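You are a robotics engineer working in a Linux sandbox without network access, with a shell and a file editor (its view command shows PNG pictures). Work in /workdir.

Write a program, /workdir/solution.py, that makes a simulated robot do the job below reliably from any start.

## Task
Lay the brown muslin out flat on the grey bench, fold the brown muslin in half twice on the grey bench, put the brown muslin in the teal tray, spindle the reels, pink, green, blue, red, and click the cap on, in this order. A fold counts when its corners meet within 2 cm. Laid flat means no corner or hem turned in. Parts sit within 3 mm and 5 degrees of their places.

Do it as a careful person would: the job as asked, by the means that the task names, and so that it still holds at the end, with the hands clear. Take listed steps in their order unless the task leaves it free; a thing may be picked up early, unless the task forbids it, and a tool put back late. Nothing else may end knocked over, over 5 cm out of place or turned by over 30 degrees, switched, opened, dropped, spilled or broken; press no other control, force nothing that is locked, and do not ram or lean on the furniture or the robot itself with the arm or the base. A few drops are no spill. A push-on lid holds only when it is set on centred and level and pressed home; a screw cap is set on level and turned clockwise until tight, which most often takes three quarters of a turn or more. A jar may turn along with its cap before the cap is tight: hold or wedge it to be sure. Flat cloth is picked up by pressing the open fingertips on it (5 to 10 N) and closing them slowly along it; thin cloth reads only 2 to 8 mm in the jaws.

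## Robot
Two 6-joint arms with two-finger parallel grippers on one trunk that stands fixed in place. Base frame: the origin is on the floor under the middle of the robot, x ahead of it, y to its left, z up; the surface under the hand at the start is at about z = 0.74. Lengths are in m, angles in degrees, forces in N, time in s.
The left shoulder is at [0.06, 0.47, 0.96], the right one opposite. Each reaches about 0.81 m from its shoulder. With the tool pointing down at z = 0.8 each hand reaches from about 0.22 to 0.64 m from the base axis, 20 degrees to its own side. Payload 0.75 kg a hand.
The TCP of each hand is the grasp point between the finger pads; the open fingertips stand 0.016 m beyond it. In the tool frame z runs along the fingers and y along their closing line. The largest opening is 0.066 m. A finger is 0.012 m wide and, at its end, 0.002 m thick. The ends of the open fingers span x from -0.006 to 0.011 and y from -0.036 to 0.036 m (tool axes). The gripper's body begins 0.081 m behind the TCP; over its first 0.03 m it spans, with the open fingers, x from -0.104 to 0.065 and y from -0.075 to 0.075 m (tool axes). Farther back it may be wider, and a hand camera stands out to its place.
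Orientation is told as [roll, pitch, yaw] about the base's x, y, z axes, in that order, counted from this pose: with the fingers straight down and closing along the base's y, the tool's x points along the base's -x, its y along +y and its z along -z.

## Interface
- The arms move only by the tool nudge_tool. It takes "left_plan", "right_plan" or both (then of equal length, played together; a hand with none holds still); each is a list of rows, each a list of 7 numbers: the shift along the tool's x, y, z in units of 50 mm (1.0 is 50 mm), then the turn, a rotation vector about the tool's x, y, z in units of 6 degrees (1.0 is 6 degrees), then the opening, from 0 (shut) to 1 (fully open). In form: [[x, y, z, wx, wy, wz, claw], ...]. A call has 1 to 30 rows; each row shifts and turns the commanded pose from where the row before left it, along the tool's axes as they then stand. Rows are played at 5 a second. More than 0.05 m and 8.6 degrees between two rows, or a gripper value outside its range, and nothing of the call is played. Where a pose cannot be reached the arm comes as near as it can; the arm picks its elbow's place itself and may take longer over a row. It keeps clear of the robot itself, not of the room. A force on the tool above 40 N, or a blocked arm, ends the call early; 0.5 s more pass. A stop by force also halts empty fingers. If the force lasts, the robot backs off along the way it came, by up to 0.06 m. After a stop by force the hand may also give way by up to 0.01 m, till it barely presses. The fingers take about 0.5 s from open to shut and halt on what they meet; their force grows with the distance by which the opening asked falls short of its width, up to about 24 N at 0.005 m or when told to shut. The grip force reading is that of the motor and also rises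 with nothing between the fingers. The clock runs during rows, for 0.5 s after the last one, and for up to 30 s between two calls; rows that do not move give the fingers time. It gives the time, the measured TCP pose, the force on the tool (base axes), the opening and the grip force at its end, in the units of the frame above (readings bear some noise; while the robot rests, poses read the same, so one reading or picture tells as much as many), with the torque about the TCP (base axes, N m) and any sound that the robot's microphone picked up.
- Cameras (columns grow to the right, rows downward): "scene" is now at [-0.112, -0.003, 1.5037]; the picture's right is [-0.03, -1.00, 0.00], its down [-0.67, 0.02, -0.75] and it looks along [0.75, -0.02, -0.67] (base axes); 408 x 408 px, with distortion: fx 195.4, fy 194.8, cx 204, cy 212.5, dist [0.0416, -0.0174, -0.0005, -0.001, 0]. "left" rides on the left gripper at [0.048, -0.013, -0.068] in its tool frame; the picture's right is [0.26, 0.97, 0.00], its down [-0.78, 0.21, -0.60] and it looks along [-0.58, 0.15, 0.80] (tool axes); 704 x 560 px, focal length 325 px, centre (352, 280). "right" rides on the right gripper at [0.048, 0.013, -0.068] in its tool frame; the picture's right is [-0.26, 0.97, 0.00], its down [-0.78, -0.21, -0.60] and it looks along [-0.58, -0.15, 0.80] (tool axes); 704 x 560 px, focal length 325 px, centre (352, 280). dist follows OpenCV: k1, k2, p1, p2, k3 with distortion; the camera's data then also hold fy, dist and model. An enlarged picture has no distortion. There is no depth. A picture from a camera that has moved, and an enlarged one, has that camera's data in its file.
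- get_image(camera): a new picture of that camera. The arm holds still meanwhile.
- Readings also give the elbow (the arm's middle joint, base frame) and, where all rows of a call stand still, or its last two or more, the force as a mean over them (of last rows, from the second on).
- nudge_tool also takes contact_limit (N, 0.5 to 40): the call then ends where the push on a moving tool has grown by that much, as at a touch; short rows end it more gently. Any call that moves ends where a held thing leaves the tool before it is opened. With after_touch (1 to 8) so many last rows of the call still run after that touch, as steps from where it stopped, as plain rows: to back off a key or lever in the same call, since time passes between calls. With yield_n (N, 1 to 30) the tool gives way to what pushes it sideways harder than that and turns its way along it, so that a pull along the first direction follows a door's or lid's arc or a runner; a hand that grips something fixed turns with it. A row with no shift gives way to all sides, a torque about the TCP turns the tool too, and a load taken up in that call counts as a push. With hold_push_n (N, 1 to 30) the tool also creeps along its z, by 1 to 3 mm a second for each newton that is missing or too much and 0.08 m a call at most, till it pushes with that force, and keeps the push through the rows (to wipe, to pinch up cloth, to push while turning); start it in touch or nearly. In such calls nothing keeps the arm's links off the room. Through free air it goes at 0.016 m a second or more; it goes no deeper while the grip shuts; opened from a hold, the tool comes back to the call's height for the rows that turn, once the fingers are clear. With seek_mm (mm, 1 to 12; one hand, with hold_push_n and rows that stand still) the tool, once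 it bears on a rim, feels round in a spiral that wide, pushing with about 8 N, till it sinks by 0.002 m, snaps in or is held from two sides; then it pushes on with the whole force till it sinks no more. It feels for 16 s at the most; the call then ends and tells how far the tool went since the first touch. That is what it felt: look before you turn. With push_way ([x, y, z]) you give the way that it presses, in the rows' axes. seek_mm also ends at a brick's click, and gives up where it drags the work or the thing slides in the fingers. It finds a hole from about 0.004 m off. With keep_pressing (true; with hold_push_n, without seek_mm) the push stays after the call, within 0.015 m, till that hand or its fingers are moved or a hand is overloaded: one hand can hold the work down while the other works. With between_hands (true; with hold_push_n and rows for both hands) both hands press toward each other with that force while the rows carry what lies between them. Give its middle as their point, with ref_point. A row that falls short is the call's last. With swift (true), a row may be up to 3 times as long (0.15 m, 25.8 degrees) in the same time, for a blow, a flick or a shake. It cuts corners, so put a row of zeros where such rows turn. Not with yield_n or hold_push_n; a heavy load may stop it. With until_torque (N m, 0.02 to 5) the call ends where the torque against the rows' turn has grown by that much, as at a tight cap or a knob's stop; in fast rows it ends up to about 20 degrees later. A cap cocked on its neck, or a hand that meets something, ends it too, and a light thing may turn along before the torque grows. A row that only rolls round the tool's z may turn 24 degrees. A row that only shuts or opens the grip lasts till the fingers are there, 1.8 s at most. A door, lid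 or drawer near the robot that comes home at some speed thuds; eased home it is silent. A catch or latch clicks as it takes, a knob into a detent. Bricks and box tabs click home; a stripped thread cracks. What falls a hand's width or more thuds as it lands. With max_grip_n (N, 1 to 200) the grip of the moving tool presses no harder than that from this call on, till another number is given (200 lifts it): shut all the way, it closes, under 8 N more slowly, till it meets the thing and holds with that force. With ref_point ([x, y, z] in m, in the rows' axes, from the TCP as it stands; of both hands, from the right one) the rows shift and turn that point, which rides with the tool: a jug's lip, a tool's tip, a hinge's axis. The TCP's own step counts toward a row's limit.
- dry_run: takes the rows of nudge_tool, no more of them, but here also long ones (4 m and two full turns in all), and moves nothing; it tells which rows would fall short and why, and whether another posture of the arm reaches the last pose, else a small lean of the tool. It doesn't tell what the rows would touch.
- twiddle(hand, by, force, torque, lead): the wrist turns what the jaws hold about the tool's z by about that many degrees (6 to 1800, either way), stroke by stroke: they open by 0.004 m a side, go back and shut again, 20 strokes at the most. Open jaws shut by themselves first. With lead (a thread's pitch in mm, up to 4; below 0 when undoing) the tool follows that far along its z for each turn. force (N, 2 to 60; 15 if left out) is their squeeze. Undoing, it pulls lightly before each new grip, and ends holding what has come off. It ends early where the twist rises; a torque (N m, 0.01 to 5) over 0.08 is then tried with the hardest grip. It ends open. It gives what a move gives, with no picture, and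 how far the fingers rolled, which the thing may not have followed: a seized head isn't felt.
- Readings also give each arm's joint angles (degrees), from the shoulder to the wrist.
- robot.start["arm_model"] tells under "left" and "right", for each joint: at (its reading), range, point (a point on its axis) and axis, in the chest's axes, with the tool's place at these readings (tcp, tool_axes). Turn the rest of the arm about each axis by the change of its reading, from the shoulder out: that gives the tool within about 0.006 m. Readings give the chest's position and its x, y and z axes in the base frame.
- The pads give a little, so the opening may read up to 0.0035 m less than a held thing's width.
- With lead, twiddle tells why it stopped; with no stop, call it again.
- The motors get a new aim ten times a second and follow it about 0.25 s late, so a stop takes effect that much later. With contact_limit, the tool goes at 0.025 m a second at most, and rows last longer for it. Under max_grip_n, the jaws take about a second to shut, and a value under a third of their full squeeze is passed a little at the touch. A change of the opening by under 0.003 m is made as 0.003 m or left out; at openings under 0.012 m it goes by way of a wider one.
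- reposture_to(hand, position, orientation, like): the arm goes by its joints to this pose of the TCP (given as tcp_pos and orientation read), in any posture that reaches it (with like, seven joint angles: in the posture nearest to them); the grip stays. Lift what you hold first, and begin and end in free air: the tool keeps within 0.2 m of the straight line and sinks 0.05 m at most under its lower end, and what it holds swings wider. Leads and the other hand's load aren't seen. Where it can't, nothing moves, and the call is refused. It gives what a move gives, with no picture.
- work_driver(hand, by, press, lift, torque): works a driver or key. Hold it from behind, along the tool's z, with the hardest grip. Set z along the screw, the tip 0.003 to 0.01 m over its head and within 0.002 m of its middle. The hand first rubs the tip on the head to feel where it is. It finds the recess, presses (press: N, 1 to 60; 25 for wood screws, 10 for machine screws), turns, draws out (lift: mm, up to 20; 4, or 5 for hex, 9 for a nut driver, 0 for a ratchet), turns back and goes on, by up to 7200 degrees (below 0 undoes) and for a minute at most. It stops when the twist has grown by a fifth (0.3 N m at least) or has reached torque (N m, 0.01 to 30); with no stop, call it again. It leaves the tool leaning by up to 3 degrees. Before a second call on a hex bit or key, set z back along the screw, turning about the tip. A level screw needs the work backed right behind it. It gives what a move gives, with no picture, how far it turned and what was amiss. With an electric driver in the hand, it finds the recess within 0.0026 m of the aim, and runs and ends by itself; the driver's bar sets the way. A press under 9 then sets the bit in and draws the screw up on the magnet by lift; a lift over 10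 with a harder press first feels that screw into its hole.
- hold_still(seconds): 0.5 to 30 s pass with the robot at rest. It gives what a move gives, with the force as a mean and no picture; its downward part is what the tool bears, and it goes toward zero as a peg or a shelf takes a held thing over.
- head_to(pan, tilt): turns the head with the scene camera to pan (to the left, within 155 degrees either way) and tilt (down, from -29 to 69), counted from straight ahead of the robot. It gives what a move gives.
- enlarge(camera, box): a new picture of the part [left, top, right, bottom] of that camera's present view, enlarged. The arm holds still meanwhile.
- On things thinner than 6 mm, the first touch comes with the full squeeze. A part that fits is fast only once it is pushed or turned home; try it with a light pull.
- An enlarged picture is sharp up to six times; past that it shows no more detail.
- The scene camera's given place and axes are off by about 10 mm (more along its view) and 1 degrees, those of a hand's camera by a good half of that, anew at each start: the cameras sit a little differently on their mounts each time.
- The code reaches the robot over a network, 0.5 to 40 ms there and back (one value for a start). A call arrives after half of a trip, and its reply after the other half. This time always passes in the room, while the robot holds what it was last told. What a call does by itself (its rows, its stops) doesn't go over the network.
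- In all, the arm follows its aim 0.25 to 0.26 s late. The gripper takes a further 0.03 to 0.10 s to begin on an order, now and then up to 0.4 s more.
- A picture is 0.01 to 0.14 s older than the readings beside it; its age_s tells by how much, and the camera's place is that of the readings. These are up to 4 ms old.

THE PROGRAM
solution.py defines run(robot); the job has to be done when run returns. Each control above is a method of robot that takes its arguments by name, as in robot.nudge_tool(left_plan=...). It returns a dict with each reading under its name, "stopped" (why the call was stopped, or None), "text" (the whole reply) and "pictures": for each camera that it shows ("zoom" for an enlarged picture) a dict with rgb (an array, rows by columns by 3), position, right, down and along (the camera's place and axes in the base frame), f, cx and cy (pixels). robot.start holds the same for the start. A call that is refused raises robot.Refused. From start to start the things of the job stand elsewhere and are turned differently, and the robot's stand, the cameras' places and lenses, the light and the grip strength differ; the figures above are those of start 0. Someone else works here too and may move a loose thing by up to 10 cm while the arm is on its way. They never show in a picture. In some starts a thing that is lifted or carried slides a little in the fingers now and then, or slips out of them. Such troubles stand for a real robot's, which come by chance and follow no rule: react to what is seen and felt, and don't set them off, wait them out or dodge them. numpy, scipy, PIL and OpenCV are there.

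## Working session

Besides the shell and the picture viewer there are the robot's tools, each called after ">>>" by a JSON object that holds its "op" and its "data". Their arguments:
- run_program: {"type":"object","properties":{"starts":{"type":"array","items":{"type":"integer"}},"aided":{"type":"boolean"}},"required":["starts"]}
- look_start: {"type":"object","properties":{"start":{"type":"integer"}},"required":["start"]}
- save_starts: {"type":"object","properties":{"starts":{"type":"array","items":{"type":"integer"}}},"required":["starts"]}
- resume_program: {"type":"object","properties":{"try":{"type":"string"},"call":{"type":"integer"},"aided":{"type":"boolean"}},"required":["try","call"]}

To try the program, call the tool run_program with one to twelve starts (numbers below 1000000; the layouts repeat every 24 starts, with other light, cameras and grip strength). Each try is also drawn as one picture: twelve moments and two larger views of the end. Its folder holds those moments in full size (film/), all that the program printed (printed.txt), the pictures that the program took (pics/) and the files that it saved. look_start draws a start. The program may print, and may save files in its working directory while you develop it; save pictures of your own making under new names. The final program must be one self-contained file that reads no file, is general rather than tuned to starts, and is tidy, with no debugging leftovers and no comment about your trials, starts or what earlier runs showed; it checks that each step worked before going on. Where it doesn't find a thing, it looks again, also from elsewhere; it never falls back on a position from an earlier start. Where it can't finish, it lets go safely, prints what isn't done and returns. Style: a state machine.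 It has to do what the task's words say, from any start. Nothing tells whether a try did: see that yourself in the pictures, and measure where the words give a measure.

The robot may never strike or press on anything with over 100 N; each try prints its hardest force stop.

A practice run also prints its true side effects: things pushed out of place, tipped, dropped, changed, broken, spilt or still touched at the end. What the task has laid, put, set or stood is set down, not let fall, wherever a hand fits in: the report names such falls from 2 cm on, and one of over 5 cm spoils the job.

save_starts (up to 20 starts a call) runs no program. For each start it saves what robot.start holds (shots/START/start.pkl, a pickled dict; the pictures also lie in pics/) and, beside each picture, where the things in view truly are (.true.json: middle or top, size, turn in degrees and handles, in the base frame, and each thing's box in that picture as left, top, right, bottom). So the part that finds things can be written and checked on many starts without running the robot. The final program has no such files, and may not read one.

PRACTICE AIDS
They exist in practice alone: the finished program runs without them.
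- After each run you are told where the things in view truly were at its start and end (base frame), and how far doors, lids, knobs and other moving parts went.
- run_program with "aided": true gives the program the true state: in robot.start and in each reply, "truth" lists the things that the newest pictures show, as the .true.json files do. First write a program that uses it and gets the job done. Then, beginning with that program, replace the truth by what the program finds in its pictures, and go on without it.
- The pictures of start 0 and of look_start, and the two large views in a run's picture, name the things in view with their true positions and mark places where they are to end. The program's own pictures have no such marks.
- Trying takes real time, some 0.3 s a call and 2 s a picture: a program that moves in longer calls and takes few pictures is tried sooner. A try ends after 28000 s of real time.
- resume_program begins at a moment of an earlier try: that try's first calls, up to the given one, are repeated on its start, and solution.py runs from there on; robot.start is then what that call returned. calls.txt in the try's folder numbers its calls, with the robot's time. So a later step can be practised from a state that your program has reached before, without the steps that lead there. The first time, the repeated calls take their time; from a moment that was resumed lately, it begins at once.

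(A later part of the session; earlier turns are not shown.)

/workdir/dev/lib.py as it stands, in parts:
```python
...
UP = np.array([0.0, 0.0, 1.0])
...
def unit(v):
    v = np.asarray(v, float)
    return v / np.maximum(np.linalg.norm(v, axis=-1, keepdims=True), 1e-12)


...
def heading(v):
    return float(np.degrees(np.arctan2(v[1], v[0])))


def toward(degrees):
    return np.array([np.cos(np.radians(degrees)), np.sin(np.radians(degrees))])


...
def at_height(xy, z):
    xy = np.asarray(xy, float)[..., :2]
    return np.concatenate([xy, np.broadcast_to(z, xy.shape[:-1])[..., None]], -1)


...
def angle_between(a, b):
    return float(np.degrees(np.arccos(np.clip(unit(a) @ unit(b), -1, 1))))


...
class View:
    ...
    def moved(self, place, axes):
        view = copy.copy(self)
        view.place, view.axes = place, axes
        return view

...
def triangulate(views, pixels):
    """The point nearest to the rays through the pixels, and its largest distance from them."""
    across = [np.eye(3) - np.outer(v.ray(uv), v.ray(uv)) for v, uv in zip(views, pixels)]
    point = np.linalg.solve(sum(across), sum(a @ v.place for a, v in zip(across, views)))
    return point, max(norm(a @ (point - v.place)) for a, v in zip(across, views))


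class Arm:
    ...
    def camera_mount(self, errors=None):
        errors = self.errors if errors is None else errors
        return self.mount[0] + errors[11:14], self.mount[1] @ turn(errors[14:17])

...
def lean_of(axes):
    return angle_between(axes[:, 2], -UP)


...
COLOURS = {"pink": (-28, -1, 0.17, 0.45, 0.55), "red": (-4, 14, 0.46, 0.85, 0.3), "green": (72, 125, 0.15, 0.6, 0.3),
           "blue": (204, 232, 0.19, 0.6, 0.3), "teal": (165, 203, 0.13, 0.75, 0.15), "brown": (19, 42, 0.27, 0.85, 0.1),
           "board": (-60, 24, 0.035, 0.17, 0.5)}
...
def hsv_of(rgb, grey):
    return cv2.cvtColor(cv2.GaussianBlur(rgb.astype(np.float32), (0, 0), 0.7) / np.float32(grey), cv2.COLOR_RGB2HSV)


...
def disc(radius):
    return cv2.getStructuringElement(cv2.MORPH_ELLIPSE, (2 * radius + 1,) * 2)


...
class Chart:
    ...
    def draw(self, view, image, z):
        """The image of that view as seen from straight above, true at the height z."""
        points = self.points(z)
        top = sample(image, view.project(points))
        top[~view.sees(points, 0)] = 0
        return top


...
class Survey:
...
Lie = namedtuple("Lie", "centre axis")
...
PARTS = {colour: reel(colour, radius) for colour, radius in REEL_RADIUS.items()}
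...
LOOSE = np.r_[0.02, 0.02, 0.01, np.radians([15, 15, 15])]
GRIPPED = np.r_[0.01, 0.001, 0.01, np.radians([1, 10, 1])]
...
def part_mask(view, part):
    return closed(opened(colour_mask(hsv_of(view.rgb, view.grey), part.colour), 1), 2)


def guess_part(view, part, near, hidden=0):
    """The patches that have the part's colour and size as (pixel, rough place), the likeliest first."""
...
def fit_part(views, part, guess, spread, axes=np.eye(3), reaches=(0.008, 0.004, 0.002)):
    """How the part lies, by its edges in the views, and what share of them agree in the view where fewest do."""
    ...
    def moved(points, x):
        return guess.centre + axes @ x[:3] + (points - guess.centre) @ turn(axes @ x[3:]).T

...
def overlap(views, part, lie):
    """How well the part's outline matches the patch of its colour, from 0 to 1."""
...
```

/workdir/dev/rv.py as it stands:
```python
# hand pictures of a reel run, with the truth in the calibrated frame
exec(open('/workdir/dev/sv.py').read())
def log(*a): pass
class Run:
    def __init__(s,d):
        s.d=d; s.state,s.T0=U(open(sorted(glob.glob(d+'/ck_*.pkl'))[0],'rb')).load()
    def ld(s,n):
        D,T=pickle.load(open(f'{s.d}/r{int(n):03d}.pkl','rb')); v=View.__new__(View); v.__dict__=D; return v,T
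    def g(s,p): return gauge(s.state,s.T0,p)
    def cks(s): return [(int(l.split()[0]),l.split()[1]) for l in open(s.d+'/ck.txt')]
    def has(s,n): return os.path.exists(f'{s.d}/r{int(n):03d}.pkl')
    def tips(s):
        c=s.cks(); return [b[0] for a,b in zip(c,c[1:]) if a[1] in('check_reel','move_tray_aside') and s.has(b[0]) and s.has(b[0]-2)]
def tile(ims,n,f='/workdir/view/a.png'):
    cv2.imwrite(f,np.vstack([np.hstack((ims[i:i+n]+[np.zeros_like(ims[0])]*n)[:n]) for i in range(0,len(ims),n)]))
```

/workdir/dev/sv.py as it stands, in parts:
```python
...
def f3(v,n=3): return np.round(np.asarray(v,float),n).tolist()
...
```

```bash
cd /workdir; grep -h -E 'lie |hover|in hand' runs/114_start{24,25,26,27,31,36}/log.txt | awk '{print}' | cut -c1-120 | head -120; cat dev/sv.py
```

```text
   lie [0.4252, -0.3328, 0.7604] [-0.03, 0.0, 1.0] 0.92 0.92
   hover [0.6, 0.2, -0.1] 0.96
   in hand [2.0, -0.2, 12.6] [-0.0, -0.001, -1.0] 0.8 was [2.7, 0.0, 12.7]
   in hand [1.9, -0.2, 12.5] [0.026, -0.003, -1.0] 0.76 was [2.0, -0.2, 12.6]
   lie [0.4583, -0.4354, 0.7514] [-0.01, -0.0, 1.0] 0.97 0.92
   hover [1.2, 0.0, -1.4] 0.75
   in hand [3.1, -0.2, 12.8] [0.01, 0.003, -1.0] 0.88 was [2.5, -0.0, 13.4]
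   in hand [3.9, -0.1, 12.0] [-0.008, -0.002, -1.0] 0.85 was [3.1, -0.2, 12.8]
   lie [0.3566, -0.1562, 0.7561] [-0.0, 0.2, 0.98] 0.95 0.95
   hover [-0.1, -0.2, 0.7] 0.98
   in hand [3.3, -0.1, 12.4] [-0.005, 0.001, -1.0] 0.96 was [3.9, -0.0, 13.8]
   in hand [3.2, -0.1, 12.5] [-0.017, -0.001, -1.0] 0.81 was [3.3, -0.1, 12.4]
   lie [0.4582, -0.2239, 0.7609] [-0.04, -0.02, 1.0] 0.97 0.95
   hover [0.4, 0.3, -1.1] 0.97
   in hand [2.5, -0.2, 11.1] [-0.031, -0.012, -0.999] 0.91 was [3.3, -0.0, 12.3]
   in hand [2.7, -0.2, 10.9] [-0.035, -0.013, -0.999] 0.88 was [2.5, -0.2, 11.1]
   lie [0.3027, -0.3205, 0.7565] [-0.26, 0.0, 0.97] 0.98 0.92
   hover [0.4, 0.4, -0.0] 0.96
   in hand [4.2, -0.1, 12.4] [-0.005, -0.002, -1.0] 0.98 was [4.1, -0.0, 12.6]
   in hand [4.2, -0.2, 12.5] [-0.041, -0.001, -0.999] 0.91 was [4.2, -0.1, 12.4]
   lie [0.6356, -0.2896, 0.7492] [0.03, 0.0, 1.0] 1.0 0.9
   hover [0.0, 0.1, 0.1] 0.96
   lie [0.3979, -0.122, 0.7487] [0.03, -0.01, 1.0] 1.0 0.91
   hover [0.4, -0.1, -0.0] 0.98
   in hand [9.4, 1.4, -0.7] [0.193, -0.002, -0.981] 0.46 was [0.9, 0.0, 9.4]
   in hand [13.1, 1.7, -10.1] [0.348, 0.0, -0.938] 0.6 was [9.4, 1.4, -0.7]
   lie [0.4677, -0.3427, 0.7604] [-0.01, 0.0, 1.0] 0.94 0.95
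   hover [0.1, 0.2, -0.9] 1.0
   in hand [3.6, -0.0, 12.1] [-0.015, -0.007, -1.0] 1.0 was [3.5, -0.0, 12.9]
   in hand [2.7, -0.6, 12.3] [-0.054, -0.047, -0.997] 0.5 was [3.6, -0.0, 12.1]
   lie [0.3509, -0.1954, 0.7601] [-0.02, -0.0, 1.0] 0.96 0.94
   hover [-0.7, 0.2, 0.7] 0.99
   in hand [4.2, -0.0, 13.2] [-0.015, -0.01, -1.0] 0.98 was [3.7, 0.0, 13.8]
   in hand [4.4, -0.0, 13.2] [-0.044, -0.012, -0.999] 0.85 was [4.2, -0.0, 13.2]
   lie [0.299, -0.3166, 0.7581] [-0.25, 0.0, 0.97] 0.9 0.94
   hover [-0.1, 1.1, -0.8] 0.97
   in hand [4.1, -0.0, 12.9] [-0.014, -0.009, -1.0] 0.97 was [4.1, -0.0, 13.9]
   in hand [4.4, -0.0, 12.7] [-0.074, -0.003, -0.997] 0.89 was [4.1, -0.0, 12.9]
   lie [0.3781, -0.3848, 0.759] [-0.0, 0.04, 1.0] 0.64 0.9
   hover [-0.3, 1.8, -2.2] 0.61
   in hand [2.6, 0.3, 15.1] [0.182, -0.049, -0.982] 0.48 was [3.5, 0.0, 12.3]
   in hand [1.6, 0.1, 9.6] [0.043, -0.039, -0.998] 0.45 was [2.6, 0.3, 15.1]
   in hand [1.4, -0.3, 10.2] [0.041, -0.02, -0.999] 0.43 was [1.6, 0.1, 9.6]
   lie [0.4429, -0.3297, 0.7592] [-0.02, -0.08, 1.0] 0.74 0.93
   hover [1.0, 1.3, -3.0] 0.97
   in hand [5.2, -0.0, 11.9] [0.029, -0.086, -0.996] 0.95 was [6.6, -0.0, 13.7]
   in hand [5.4, 0.0, 11.6] [0.037, -0.095, -0.995] 0.89 was [5.2, -0.0, 11.9]
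   lie [0.4123, -0.3773, 0.7514] [-0.0, -0.01, 1.0] 0.97 0.92
   hover [0.2, 0.5, -0.7] 0.98
   in hand [4.2, -0.1, 13.8] [-0.004, 0.007, -1.0] 0.97 was [4.8, 0.0, 14.5]
   in hand [4.4, -0.1, 13.5] [-0.013, 0.009, -1.0] 0.89 was [4.2, -0.1, 13.8]
   lie [0.2908, -0.11, 0.7577] [-0.0, 0.25, 0.97] 0.91 0.95
   hover [-0.1, 0.2, 0.1] 0.99
   in hand [2.6, -0.2, 13.2] [-0.007, 0.02, -1.0] 0.98 was [2.3, 0.0, 13.6]
   in hand [2.7, -0.2, 13.1] [-0.059, 0.022, -0.998] 0.82 was [2.6, -0.2, 13.2]
   lie [0.399, -0.1959, 0.7608] [-0.03, -0.02, 1.0] 0.97 0.95
   hover [-0.3, -0.0, -0.6] 0.99
   in hand [4.6, -0.1, 13.2] [-0.029, -0.011, -1.0] 0.95 was [6.0, 0.0, 13.5]
   in hand [5.1, -0.0, 12.6] [-0.087, -0.004, -0.996] 0.82 was [4.6, -0.1, 13.2]
   lie [0.309, -0.2413, 0.7601] [-0.0, -0.01, 1.0] 0.96 0.92
   hover [0.0, 0.5, -0.1] 1.0
   in hand [4.3, -0.2, 13.1] [0.008, 0.006, -1.0] 0.94 was [4.4, -0.0, 13.2]
   in hand [4.2, -0.1, 13.3] [0.016, 0.005, -1.0] 0.88 was [4.3, -0.2, 13.1]
   lie [0.629, -0.2645, 0.7509] [-0.41, 0.89, 0.2] 0.77 0.93
   hover [1.3, -0.3, -2.6] 0.65
   lie [0.4043, -0.2221, 0.7608] [-0.03, -0.01, 1.0] 0.96 0.9
   hover [-0.3, 0.2, -0.2] 0.96
   in hand [2.5, -0.3, 13.0] [0.009, -0.02, -1.0] 0.77 was [2.7, -0.0, 12.4]
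   in hand [-1.6, -2.4, 11.7] [0.266, -0.012, -0.964] 0.4 was [2.5, -0.3, 13.0]
   lie [0.3504, -0.0326, 0.7522] [-0.03, -0.02, 1.0] 0.98 0.95
   hover [-0.1, -0.0, -0.0] 0.99
   in hand [2.4, -0.1, 14.6] [-0.009, -0.012, -1.0] 0.89 was [4.6, 0.0, 16.0]
   in hand [0.6, -0.7, 15.1] [-0.06, -0.03, -0.998] 0.74 was [2.4, -0.1, 14.6]
   lie [0.3508, -0.0325, 0.7522] [-0.02, -0.0, 1.0] 0.97 0.94
   hover [0.1, 0.5, 0.0] 0.99
   in hand [4.1, -0.2, 15.2] [0.002, -0.01, -1.0] 0.85 was [5.1, 0.0, 15.2]
   in hand [2.3, -0.9, 14.9] [-0.123, -0.051, -0.991] 0.69 was [4.1, -0.2, 15.2]
   lie [0.35, -0.0315, 0.7518] [-0.02, -0.01, 1.0] 0.97 0.95
   hover [-0.2, -0.0, 0.3] 0.99
   in hand [3.0, -0.4, 14.0] [-0.009, 0.0, -1.0] 0.84 was [4.0, -0.0, 13.4]
   in hand [2.6, -0.2, 13.4] [-0.074, 0.001, -0.997] 0.8 was [3.0, -0.4, 14.0]
   lie [0.3051, -0.1907, 0.7607] [-0.04, -0.01, 1.0] 0.92 0.93
   hover [0.5, 0.3, -1.3] 0.98
   in hand [4.6, -0.1, 13.0] [-0.035, -0.002, -0.999] 0.94 was [3.9, 0.0, 14.4]
   in hand [4.3, -0.2, 13.3] [-0.026, -0.003, -1.0] 0.91 was [4.6, -0.1, 13.0]
   lie [0.3931, -0.1131, 0.7574] [-0.01, 0.25, 0.97] 0.95 0.96
   hover [-0.2, 0.1, 0.2] 1.0
   in hand [3.3, -0.1, 11.1] [-0.001, 0.023, -1.0] 0.94 was [4.1, 0.0, 12.6]
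   in hand [3.5, -0.1, 10.9] [-0.007, 0.028, -1.0] 0.89 was [3.3, -0.1, 11.1]
   lie [0.4166, -0.3283, 0.7585] [0.03, -0.22, 0.98] 0.79 0.89
   hover [0.3, 0.3, -0.9] 0.99
   in hand [2.1, -0.1, 12.7] [0.078, -0.058, -0.995] 0.93 was [2.7, 0.0, 12.5]
   in hand [1.9, -0.1, 12.8] [0.079, -0.061, -0.995] 0.91 was [2.1, -0.1, 12.7]
   lie [0.5229, -0.289, 0.7584] [0.04, 0.01, 1.0] 1.0 0.95
   hover [-0.6, 0.2, 0.1] 0.96
   lie [0.3564, -0.0761, 0.7491] [0.0, -0.01, 1.0] 1.0 0.91
   hover [0.2, -0.2, 0.1] 0.94
   in hand [4.4, 0.2, 7.6] [0.153, 0.013, -0.988] 0.81 was [2.3, 0.0, 9.7]
   in hand [5.2, -0.1, 5.2] [0.207, 0.018, -0.978] 0.83 was [4.4, 0.2, 7.6]
   lie [0.4551, -0.3483, 0.7602] [-0.02, 0.0, 1.0] 0.95 0.94
   hover [0.2, 0.1, -0.2] 0.94
   in hand [2.8, -0.1, 12.7] [-0.02, 0.002, -1.0] 0.98 was [2.5, 0.0, 12.9]
   in hand [2.0, -0.7, 13.4] [-0.013, -0.029, -0.999] 0.69 was [2.8, -0.1, 12.7]
   lie [0.5624, -0.247, 0.7768] [0.01, 0.08, 1.0] 0.71 0.85
   hover [-0.0, 0.7, -2.3] 0.9
   in hand [3.2, 0.0, 12.9] [0.066, -0.053, -0.996] 0.86 was [3.1, 0.0, 12.5]
   in hand [2.4, -0.2, 12.4] [0.031, -0.051, -0.998] 0.68 was [3.2, 0.0, 12.9]
   lie [0.3305, -0.1545, 0.7563] [-0.0, 0.19, 0.98] 0.92 0.95
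   hover [0.2, -0.0, 0.3] 0.89
   in hand [4.8, -0.2, 11.8] [0.005, 0.041, -0.999] 0.94 was [3.3, 0.0, 12.1]
   in hand [4.7, -0.2, 11.8] [0.019, 0.04, -0.999] 0.8 was [4.8, -0.2, 11.8]
   lie [0.6155, -0.325, 0.7599] [-0.02, -0.01, 1.0] 0.96 0.95
   hover [-0.5, 0.1, 0.2] 0.94
   in hand [1.7, -0.1, 12.7] [-0.014, 0.003, -1.0] 0.99 was [1.6, -0.0, 12.8]
   in hand [1.9, -0.1, 12.5] [-0.017, 0.001, -1.0] 0.88 was [1.7, -0.1, 12.7]
   lie [0.3124, -0.3729, 0.7572] [-0.19, -0.11, 0.98] 0.83 0.91
   hover [0.1, 0.2, -0.2] 1.0
   in hand [1.4, -0.2, 11.7] [0.228, -0.061, -0.972] 0.95 was [1.0, -0.0, 11.8]
   in hand [3.7, -0.5, 11.1] [0.207, -0.031, -0.978] 0.49 was [1.4, -0.2, 11.7]
   lie [0.4517, -0.1584, 0.7494] [-0.0, -0.01, 1.0] 0.96 0.9
# calibrated survey views of a run
import sys,pickle,glob,json,os,time,numpy as np,cv2
exec(open('/workdir/dev/lib.py').read())
def f3(v,n=3): return np.round(np.asarray(v,float),n).tolist()
class U(pickle.Unpickler):
    def persistent_load(s,n): return globals()[n]
def load(d,k=0):
    state,T=U(open(sorted(glob.glob(d+'/ck_*.pkl'))[k],'rb')).load(); rig=state['rig']; views=[]
    for f in sorted(glob.glob(d+'/pics/0[0-2]*_right.json'))[1:]:
        p=json.load(open(f)); p['rgb']=cv2.imread(f[:-4]+'png')[...,::-1].copy(); v=View(p); arm=rig.arms['right']
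        axes=v.axes@arm.mount[1].T; place=v.place-axes@arm.mount[0]; place,axes=arm.true_pose(place,axes)
        o,m=arm.camera_mount(); v=v.moved(place+axes@o,axes@m); v.grey=rig.grey['right']; views.append(v)
    return state,T,views
def gauge(state,T,p):
    B=np.array(T['small project board']['centre']); b=state['board']
    return (np.asarray(p,float)-B)@turn(UP*np.radians(wrap(b[2],180))).T+np.r_[b[:2],B[2]]
def draw(v,part,lie,half=60,k=3):
    c=np.round(v.project(lie.centre)).astype(int); im=cv2.copyMakeBorder(v.rgb[...,::-1],400,400,400,400,0)
    c=np.clip(c,-300,[1000,850]); im=cv2.resize(im[c[1]+400-half:c[1]+400+half,c[0]+400-half:c[0]+400+half],None,fx=k,fy=k,interpolation=cv2.INTER_CUBIC)
    pts=[silhouette(v,part,lie)[0]]; cs=[x for x in part.circles if facing(v,lie,x[0])>0.2]
    if cs: pts.append(circles_of(lie,cs,24)[0])
    for p in (v.project(np.concatenate(pts))-c+half+0.5)*k-0.5: cv2.circle(im,tuple(int(round(a)) for a in p),1,(255,0,0),-1)
    return im
```

```bash
cd /workdir; export OMP_NUM_THREADS=1; ls runs/114_start26/r2[2-4]*.pkl runs/114_start25/r1[56]*.pkl; cat > /tmp/b1.py <<'E'
exec(open('/workdir/dev/rv.py').read())
ims=[]
R=Run('/workdir/runs/114_start25')
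for n in (153,155,157,164):
    v,T=R.ld(n); t=T['red ribbon reel'] if 'red ribbon reel' in T else [x for k,x in T.items() if 'red' in k][0]; print(n,t['centre'],t.get('tilt'),f3(R.g(t['centre']),4))
    ims.append(cv2.resize(draw(v,PARTS['red'],Lie(R.g(t['centre']),UP),110,2),(360,360)))
R=Run('/workdir/runs/114_start26')
for f in sorted(glob.glob('/workdir/runs/114_start26/r2[2-3]*.pkl')):
    n=int(f[-7:-4]); v,T=R.ld(n); t=T['wooden end cap']; print(n,t['centre'],t.get('tilt'),f3(R.g(t['centre']),4))
    ims.append(cv2.resize(draw(v,PARTS['cap'],Lie(np.array([0.629,-0.2645,0.7509]),unit([-0.41,0.89,0.2])),60,3),(360,360)))
tile(ims,4)
E
python /tmp/b1.py
```

```text
runs/114_start25/r151.pkl
runs/114_start25/r153.pkl
runs/114_start25/r155.pkl
runs/114_start25/r157.pkl
runs/114_start25/r164.pkl
runs/114_start26/r221.pkl
runs/114_start26/r223.pkl
runs/114_start26/r225.pkl
runs/114_start26/r227.pkl
runs/114_start26/r229.pkl
runs/114_start26/r231.pkl
runs/114_start26/r233.pkl
runs/114_start26/r235.pkl
153 [0.384, -0.382, 0.756] 14 [0.3797, -0.3824, 0.756]
155 [0.384, -0.382, 0.756] 14 [0.3797, -0.3824, 0.756]
157 [0.384, -0.382, 0.756] 14 [0.3797, -0.3824, 0.756]
164 [0.569, -0.24, 0.877] 13 [0.5653, -0.2413, 0.877]
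221 [0.625, -0.27, 0.751] 92 [0.6291, -0.2656, 0.751]
223 [0.625, -0.27, 0.751] 92 [0.6291, -0.2656, 0.751]
225 [0.625, -0.27, 0.751] 92 [0.6291, -0.2656, 0.751]
227 [0.625, -0.27, 0.751] 92 [0.6291, -0.2656, 0.751]
229 [0.625, -0.27, 0.751] 92 [0.6291, -0.2656, 0.751]
231 [0.625, -0.27, 0.751] 92 [0.6291, -0.2656, 0.751]
233 [0.625, -0.27, 0.751] 92 [0.6291, -0.2656, 0.751]
235 [0.625, -0.27, 0.751] 92 [0.6291, -0.2656, 0.751]
```

View /workdir/view/a.png

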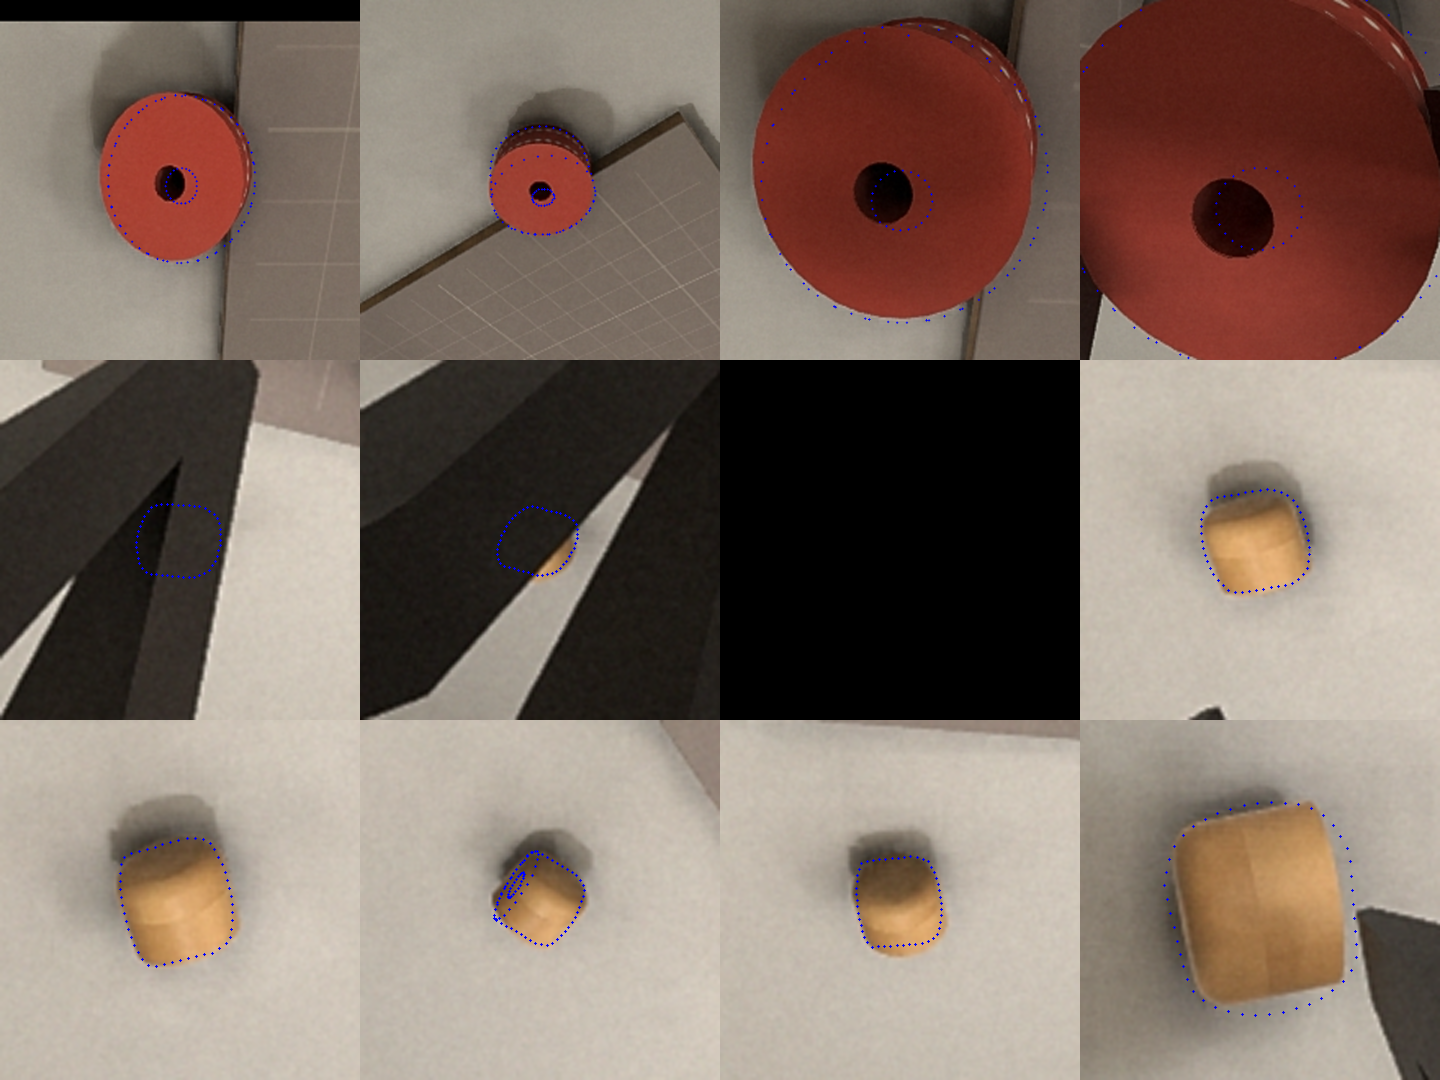

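```bash
cd /workdir; export OMP_NUM_THREADS=1; cat > /tmp/b2.py <<'E'
exec(open('/workdir/dev/rv.py').read())
import re
ev=[]
for s in (24,25,26,27,31,36):
    R=Run(f'/workdir/runs/114_start{s}'); ns=sorted(int(f[-7:-4]) for f in glob.glob(R.d+'/r*.pkl')); lie=None
    for l in open(R.d+'/log.txt'):
        if l.startswith('   lie'): lie=[np.array(eval(x)) for x in re.findall(r'\[[^\]]*\]',l)]
        if l.startswith('  pick'): name=l.split()[1]
        if l.startswith('   gripped'):
            n=int(l.split('[')[1].split()[0]); b=[k for k in ns if k<n]; lying=abs(lie[1][2])<0.7 and name=='cap'
            ks=b[-4:-2] if lying else b[-3:-1]
            vs=[R.ld(k)[0] for k in ks]; hv,T=R.ld(b[-1]); t=[x for k,x in T.items() if (name if name!='cap' else 'end cap') in k][0]
            ev.append((s,name,ks,vs,hv,lie,R.g(t['centre']),t.get('tilt',0),[R.ld(b[-2])[0]] if lying else []))
pickle.dump([(a,b,c,[v.__dict__ for v in d],e.__dict__,f,g,h,[v.__dict__ for v in i]) for a,b,c,d,e,f,g,h,i in ev],open('/tmp/ev.pkl','wb'))
def find_lie2(views, part, centre):
    level=[at_height(toward(yaw), 0.0) for yaw in range(0, 360 if part is PARTS['cap'] else 180, 30)]
    ways=[UP]+[unit(UP+0.25*at_height(toward(yaw),0.0)) for yaw in range(0,360,90)]+[-UP]*(part is PARTS['cap'])
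    ways+=sorted(level, key=lambda way: -overlap(views, part, Lie(centre, way)))[:12 if part is PARTS['cap'] else 2]
    fits = [fit_part(views, part, Lie(centre, way), LOOSE) for way in ways]
    return sorted(((*fit, overlap(views, part, fit[0])) for fit in fits), key=lambda fit: -(fit[1] + 3 * fit[2]))
for s,name,ks,vs,hv,lie,c,tilt,more in ev:
    part=PARTS[name]; t0=time.time()
    finds=[guess_part(v,part,c)[:1] for v in vs]; centre,miss=triangulate(vs,[f[0][0] for f in finds])
    fits=find_lie2(vs,part,centre); l,ag,m=fits[0]
    h,hag=fit_part([hv],part,l,np.r_[0.002,0.002,0.001,np.radians([1.5]*3)],reaches=(0.005,0.002))
    other=[f for f in fits if min(angle_between(f[0].axis,l.axis),angle_between(f[0].axis,-l.axis))>5][:1]
    print(s,name,'tilt',tilt,'got',round(angle_between(l.axis,UP)),'hd',round(heading(l.axis)),'err',f3((l.centre-c)*1000,1),f3([ag,m],2),'hover',f3(hag,2),'next',[(round(angle_between(f[0].axis,l.axis)),f3(f[1:],2)) for f in other],round(time.time()-t0,1))
E
python /tmp/b2.py
```

```text
24 pink tilt 0 got 1 hd 179 err [0.2, -0.5, 0.4] [0.93, 0.92] hover 0.96 next [(129, [0.44, 0.9])] 0.9
24 pink tilt 0 got 2 hd 176 err [0.1, -0.8, 0.4] [0.97, 0.93] hover 0.97 next [(111, [0.27, 0.84])] 0.9
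24 green tilt 12 got 11 hd 91 err [0.3, 0.7, 0.1] [0.95, 0.95] hover 0.98 next [(128, [0.48, 0.9])] 0.9
24 blue tilt 0 got 2 hd -149 err [0.4, 0.6, 0.8] [0.98, 0.95] hover 0.97 next [(135, [0.56, 0.92])] 1.1
24 red tilt 15 got 15 hd 179 err [0.6, -0.1, 0.5] [0.98, 0.92] hover 0.91 next [(129, [0.4, 0.88])] 0.8
24 cap tilt 0 got 1 hd 7 err [0.3, 0.2, 1.2] [1.0, 0.91] hover 0.96 next [(99, [0.69, 0.89])] 2.2
24 cap tilt 0 got 2 hd -12 err [0.4, 0.1, 0.7] [1.0, 0.91] hover 0.98 next [(76, [0.71, 0.89])] 2.1
25 pink tilt 0 got 1 hd 164 err [-1.1, -0.9, 0.4] [0.94, 0.95] hover 1.0 next [(127, [0.32, 0.9])] 1.0
25 green tilt 0 got 1 hd 176 err [-0.6, -0.2, 0.1] [0.97, 0.94] hover 0.99 next [(126, [0.29, 0.9])] 1.0
25 blue tilt 14 got 15 hd 179 err [-1.0, -0.6, 2.0] [0.9, 0.94] hover 0.97 next [(7, [0.68, 0.94])] 0.9
25 red tilt 14 got 14 hd -91 err [-0.8, -0.9, 0.1] [0.97, 0.92] hover 1.0 next [(7, [0.79, 0.91])] 0.9
26 pink tilt 12 got 12 hd -94 err [-0.7, -0.5, 0.6] [0.93, 0.93] hover 0.96 next [(7, [0.74, 0.93])] 1.0
26 pink tilt 0 got 0 hd -90 err [-0.5, -0.6, 0.5] [0.98, 0.91] hover 0.98 next [(127, [0.42, 0.9])] 1.0
26 green tilt 15 got 14 hd 90 err [-0.4, 0.5, 0.7] [0.91, 0.95] hover 0.99 next [(33, [0.32, 0.88])] 0.9
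26 blue tilt 0 got 2 hd -149 err [-0.7, -0.1, 0.8] [0.97, 0.95] hover 0.99 next [(135, [0.5, 0.92])] 0.9
26 red tilt 0 got 0 hd -131 err [-0.0, 0.0, 0.1] [0.96, 0.92] hover 1.0 next [(124, [0.53, 0.88])] 1.2
26 cap tilt 92 got 90 hd -159 err [-0.9, -0.1, -0.3] [0.96, 0.9] hover 0.98 next [(86, [0.77, 0.93])] 2.5
27 pink tilt 0 got 2 hd -161 err [0.3, 0.1, 0.8] [0.97, 0.9] hover 0.96 next [(6, [0.73, 0.9])] 1.1
27 pink tilt 0 got 2 hd -152 err [0.3, 0.1, 1.2] [0.98, 0.95] hover 0.99 next [(128, [0.44, 0.92])] 0.9
27 pink tilt 0 got 1 hd -160 err [-0.2, 0.2, 1.2] [0.97, 0.94] hover 0.98 next [(131, [0.51, 0.91])] 1.0
27 pink tilt 0 got 1 hd -149 err [-0.1, 0.1, 0.8] [0.98, 0.95] hover 0.99 next [(135, [0.61, 0.93])] 0.9
27 green tilt 0 got 2 hd -153 err [0.6, 0.5, 0.6] [0.93, 0.93] hover 0.98 next [(133, [0.58, 0.92])] 1.1
27 blue tilt 15 got 14 hd 92 err [-0.2, -0.0, 0.4] [0.95, 0.96] hover 0.99 next [(124, [0.48, 0.91])] 1.1
27 red tilt 18 got 19 hd -93 err [0.0, -0.4, 0.7] [0.98, 0.91] hover 0.99 next [(7, [0.79, 0.89])] 1.1
27 cap tilt 0 got 2 hd 12 err [-0.5, -0.5, 1.4] [1.0, 0.95] hover 0.94 next [(103, [0.69, 0.92])] 2.5
27 cap tilt 0 got 0 hd -62 err [-0.2, 0.6, 1.1] [1.0, 0.91] hover 0.94 next [(76, [0.83, 0.88])] 2.4
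31 pink tilt 0 got 1 hd -178 err [-0.3, -0.2, 0.2] [0.97, 0.94] hover 0.94 next [(137, [0.53, 0.93])] 1.1
31 pink tilt 0 got 0 hd 178 err [0.3, -0.2, 0.8] [0.93, 0.85] hover 0.9 next [(119, [0.24, 0.78])] 1.1
31 green tilt 12 got 11 hd 91 err [0.0, 1.6, 0.3] [0.92, 0.95] hover 0.89 next [(38, [0.55, 0.91])] 0.9
31 blue tilt 0 got 1 hd -167 err [0.1, -0.8, -0.1] [0.96, 0.95] hover 0.95 next [(134, [0.59, 0.91])] 1.1
31 red tilt 17 got 17 hd -146 err [-0.5, 0.4, -0.3] [0.97, 0.91] hover 1.0 next [(7, [0.76, 0.9])] 0.9
31 cap tilt 0 got 1 hd -144 err [0.1, 0.6, 1.6] [0.98, 0.9] hover 0.98 next [(74, [0.85, 0.86])] 2.2
36 pink tilt 11 got 11 hd 91 err [-0.2, 0.3, 1.2] [0.96, 0.93] hover 0.96 next [(30, [0.36, 0.89])] 1.0
36 green tilt 12 got 12 hd -94 err [-0.6, 0.1, 0.4] [0.99, 0.93] hover 0.98 next [(6, [0.78, 0.93])] 1.7
36 blue tilt 0 got 1 hd -141 err [-0.6, 0.3, 0.4] [0.94, 0.94] hover 0.96 next [(133, [0.53, 0.9])] 1.0
36 red tilt 0 got 0 hd -159 err [-0.5, -0.7, 0.3] [0.99, 0.92] hover 1.0 next [(124, [0.45, 0.89])] 0.9
36 red tilt 0 got 1 hd -159 err [-0.3, 0.5, 0.3] [0.98, 0.93] hover 0.95 next [(127, [0.42, 0.9])] 0.9
36 cap tilt 180 got 8 hd -134 err [0.5, 1.1, 3.0] [0.94, 0.91] hover 0.96 next [(175, [0.88, 0.92])] 2.1
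36 cap tilt 87 got 90 hd -31 err [-1.0, 0.1, 0.6] [1.0, 0.93] hover 1.0 next [(174, [0.73, 0.89])] 2.4
36 cap tilt 0 got 0 hd -93 err [-0.3, -0.1, 1.9] [0.94, 0.91] hover 1.0 next [(77, [0.73, 0.89])] 2.4
```

```bash
cd /workdir; export OMP_NUM_THREADS=1; cat > /tmp/b3.py <<'E'
exec(open('/workdir/dev/rv.py').read())
ims=[]
for s,k in ((36,271),(24,254),(27,344),(31,254)):
    R=Run(f'/workdir/runs/114_start{s}'); v,T=R.ld(k); t=T['wooden end cap']; c=R.g(t['centre'])
    arm=R.state['rig'].arms['right']; o,m=arm.camera_mount(); axes=v.axes@m.T; place=v.place-axes@o
    print(s,k,'true in hand',f3(axes.T@(c-place)*1000,1),'tilt',t.get('tilt'),'hand lean',round(lean_of(axes),1))
    hsv=hsv_of(v.rgb,v.grey)
    for dark in (0.1,0.2,0.3):
        COLOURS['brown']=(19,42,0.27,0.85,dark)
        g=Lie(place+axes@np.array([0.003,0,0.0095]),-axes[:,2])
        lie,ag=fit_part([v],PARTS['cap'],g,GRIPPED,axes,(0.004,0.002))
        print('   ',dark,f3(axes.T@(lie.centre-place)*1000,1),f3(axes.T@lie.axis,2),f3(ag,2))
        w=v.moved(v.place,v.axes); mk=part_mask(v,PARTS['cap']); w.rgb=v.rgb.copy(); w.rgb[(mk>0)&(cv2.erode(mk,disc(1))==0)]=(0,255,0)
        ims.append(cv2.resize(draw(w,PARTS['cap'],lie,70,3),(330,330)))
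tile(ims,6)
E
python /tmp/b3.py
```

```text
36 271 true in hand [3.2, 0.0, 9.7] tilt 1 hand lean 1.3
    0.1 [6.6, 0.5, 4.9] [0.23, 0.02, -0.97] 0.83
    0.2 [3.6, -0.1, 9.4] [-0.01, 0.01, -1.0] 0.98
    0.3 [3.6, -0.1, 9.5] [-0.02, 0.01, -1.0] 0.94
24 254 true in hand [0.9, 0.5, 9.8] tilt 2 hand lean 0.6
    0.1 [6.3, 0.6, 2.4] [0.35, 0.02, -0.94] 0.77
    0.2 [1.5, -0.1, 8.5] [0.01, 0.01, -1.0] 0.98
    0.3 [1.5, -0.1, 8.5] [0.01, 0.01, -1.0] 0.94
27 344 true in hand [2.9, -0.3, 10.6] tilt 1 hand lean 0.9
    0.1 [4.3, 0.1, 7.7] [0.14, 0.01, -0.99] 0.9
    0.2 [2.7, -0.2, 9.4] [-0.02, 0.01, -1.0] 0.92
    0.3 [2.7, -0.2, 9.4] [-0.02, 0.01, -1.0] 0.92
31 254 true in hand [2.6, 0.7, 12.8] tilt 0 hand lean 0.8
    0.1 [4.6, 0.1, 9.8] [0.13, -0.0, -0.99] 0.92
    0.2 [2.9, -0.1, 12.3] [-0.01, -0.0, -1.0] 0.96
    0.3 [2.9, -0.1, 12.3] [-0.01, -0.0, -1.0] 0.96
```

View /workdir/view/a.png

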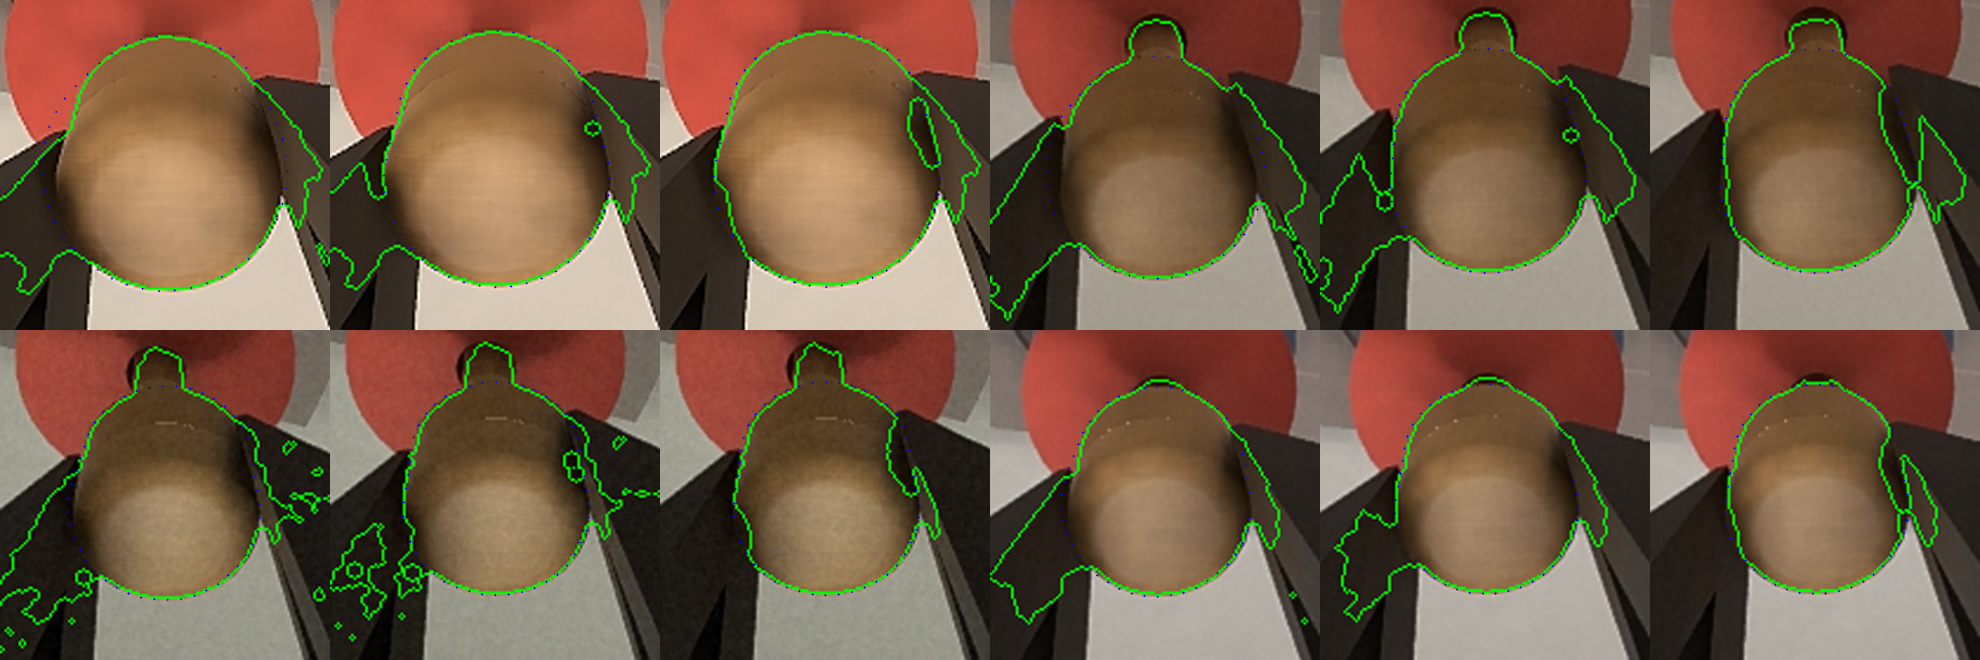

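```bash
cd /workdir; grep -h -E '   over|entered|felt|seated' runs/114_start{24,25,26,27,31,36}/log.txt | sed -e 's/right tip\[[^]]*\]//; s/time_s.*//; s/\[[0-9]* t[0-9.]*\]//' | cut -c1-80 | paste -sd' ' | sed 's/   over/\nover/g' | tr -s ' ' | cut -c1-220; grep -n -i -E 'sound|click' runs/114_start36/calls.txt | head -5; sed -n '277p' runs/114_start36/calls.txt | cut -c1-600
```

```text
over [0.9, -0.2, 2.5] entered -5.9 lean1 F[2.8, 0.2, 1.7] w0.0546 
over [-0.8, -0.7, -0.9] entered -8.3 lean0 F[-0.7, 0.0, 0.9] w0.0546 seated 2.9 lean1 F[-11.5, -3.4, 20.6] w0.0546 
over [0.5, 0.8, 2.4] entered 1.2 lean1 F[0.5, 0.2, 14.4] w0.0504 felt -66.1 lean2 F[-3.8, -1.9, 2.6] w0.0504 seated 3.1 lean2 F[5.6, 1.4, 17.9] w0.0504 
over [-0.6, -0.1, -0.3] entered -7.5 lean2 F[1.1, 0.8, 1.8] w0.0456 seated 1.9 lean2 F[0.5, 0.2, 12.5] w0.0456 
over [-0.1, -0.2, 2.5] entered 0.1 lean1 F[0.1, -1.0, 14.5] w0.0426 felt -31.1 lean3 F[-1.7, -1.6, 5.1] w0.0426 seated 2.0 lean2 F[-6.0, -2.7, 10.6] w0.0426 
over [-2.6, -0.6, -7.0] felt 1.9 lean11 F[-2.8, -2.7, 7.3] w0.0195 
over [0.0, -0.5, 0.4] entered -3.5 lean1 F[0.3, 1.1, 1.1] w0.053 felt -88.3 lean1 F[-2.8, -1.2, 2.1] w0.053 seated 2.9 lean5 F[-0.3, -0.4, 20.5] w0.053 
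over [0.7, 0.3, 2.7] entered 1.4 lean2 F[-0.9, -0.3, 15.0] w0.051 felt -74.0 lean4 F[-5.3, -2.9, 4.1] w0.0508 seated 3.2 lean3 F[7.6, 5.8, 15.9] w0.0508 
over [-0.7, 1.4, 0.4] entered 2.4 lean2 F[-2.2, -1.0, 16.5] w0.0468 felt -50.7 lean6 F[-0.6, -0.5, 4.7] w0.0468 seated 4.3 lean5 F[-15.7, -9.1, 23.2] w0.0468 
over [-1.5, 1.1, -1.8] entered 18.3 lean7 F[3.3, 2.3, 20.6] w0.0417 felt 3.3 lean11 F[-2.8, -0.5, 2.4] w0.0416 
over [-1.2, 1.4, -3.3] entered -0.2 lean3 F[-4.0, -0.3, 12.2] w0.0416 felt -1.4 lean3 F[1.1, 2.5, 10.8] w0.0416 
over [-0.5, 0.2, -1.2] entered -2.6 lean2 F[0.1, -0.2, 10.3] w0.0416 felt -2.7 lean3 F[-2.1, -1.6, 4.4] w0.0416 
over [0.9, 0.1, 2.5] entered -8.6 lean5 F[0.7, 0.4, 1.3] w0.0557 
over [1.8, 0.3, 5.2] entered 1.8 lean1 F[-0.7, -0.6, 16.4] w0.0548 felt -83.4 lean4 F[-3.6, -1.4, 2.5] w0.0547 seated 3.0 lean1 F[-13.0, -7.0, 30.5] w0.0548 
over [-0.1, -0.9, 1.7] entered -6.5 lean2 F[0.6, -0.1, 1.1] w0.05 seated 3.6 lean4 F[-9.8, -5.1, 27.1] w0.0499 
over [1.4, 0.9, 2.0] entered 1.6 lean3 F[-1.4, -1.5, 14.3] w0.0456 felt -45.5 lean2 F[-1.6, -2.3, 6.3] w0.0456 seated 4.4 lean6 F[-13.2, -7.0, 26.9] w0.0456 
over [-1.6, -2.0, -4.0] entered -11.3 lean1 F[-3.4, -1.6, 1.2] w0.0421 seated 4.0 lean1 F[-13.0, -6.9, 23.6] w0.0419 
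over [0.5, -0.0, 0.6] entered -3.6 lean1 F[-5.9, -4.2, 18.0] w0.0547 felt -13.4 lean3 F[-4.4, -3.1, 0.1] w0.0533 
over [0.8, -0.1, 0.8] entered -7.2 lean1 F[1.5, 0.3, 0.9] w0.053 
over [0.9, 0.1, -0.3] entered -5.7 lean1 F[3.9, 2.0, 2.0] w0.053 
over [0.0, -0.3, -0.6] entered -6.0 lean1 F[0.4, 1.0, 1.0] w0.053 seated 2.3 lean4 F[-1.2, -0.6, 9.7] w0.053 
over [0.4, -0.1, -0.1] entered -6.8 lean2 F[1.0, 0.4, 1.3] w0.0506 seated 2.0 lean2 F[-1.0, -0.1, 10.8] w0.0506 
over [-0.4, -0.4, -0.1] entered -9.7 lean1 F[1.5, -0.2, 0.5] w0.0468 seated 1.2 lean2 F[1.5, 0.7, 6.5] w0.0468 
over [0.7, -0.9, -0.9] entered -5.6 lean5 F[0.4, 0.6, 1.5] w0.042 seated 1.8 lean6 F[-2.2, -2.1, 8.6] w0.042 
over [-1.0, -1.1, -0.9] felt -8.7 lean9 F[3.2, 1.6, 5.4] w0.0204 
over [0.3, 0.6, 0.3] entered -10.2 lean2 F[1.7, 0.7, 0.8] w0.0547 seated 4.3 lean2 F[6.8, 0.7, 22.7] w0.055 
over [-1.7, 2.1, -1.1] entered 0.6 lean4 F[-3.2, -0.6, 12.3] w0.0554 felt -84.0 lean1 F[1.9, -0.9, 2.9] w0.0554 seated 3.4 lean3 F[-11.0, -5.9, 26.9] w0.0552 
over [0.1, 0.9, 0.8] entered 1.1 lean3 F[-5.5, -1.6, 10.5] w0.0508 felt -68.8 lean2 F[-1.7, -0.6, 0.5] w0.0508 seated 2.8 lean2 F[-2.3, -1.6, 19.9] w0.0506 
over [0.4, -0.2, -0.0] entered -7.9 lean1 F[-1.4, -0.5, 1.9] w0.0455 seated 1.8 lean1 F[-1.2, -0.6, 14.8] w0.0455 
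over [-9.3, -4.3, 1.1] entered 2.3 lean13 F[-1.0, -1.4, 0.7] w0.0435 felt -7.4 lean12 F[5.1, 2.6, 4.3] w0.0428 seated -2.1 lean12 F[-3.3, -1.5, 9.5] w0.0421 
over [0.5, -0.1, -0.1] felt -12.4 lean1 F[1.9, 0.6, 4.9] w0.0193 
over [2.0, -0.7, 1.9] entered 0.1 lean1 F[-2.3, -3.3, 14.0] w0.0534 felt -87.3 lean2 F[1.0, -0.3, 0.2] w0.0534 seated 1.8 lean1 F[-4.8, -1.4, 25.2] w0.0534 
over [1.1, 0.3, 1.5] entered -8.4 lean6 F[0.4, 0.7, 2.3] w0.0519 seated 3.4 lean6 F[-12.1, -8.5, 24.3] w0.0519 
over [0.4, 0.2, 0.1] entered -9.1 lean0 F[-0.5, -0.7, 2.2] w0.046 seated 3.4 lean5 F[-8.4, -5.3, 21.5] w0.046 
over [-1.0, 0.6, 0.3] entered 1.8 lean22 F[-4.0, -2.7, 15.0] w0.0417 felt -30.7 lean23 F[-1.7, -2.1, 2.6] w0.0417 seated 3.1 lean24 F[-4.4, -3.2, 16.3] w0.0417 
over [-0.9, 1.1, 1.0] felt -7.7 lean5 F[-3.3, -3.1, 2.1] w0.0207 
277 349.7 s nudge_tool
```

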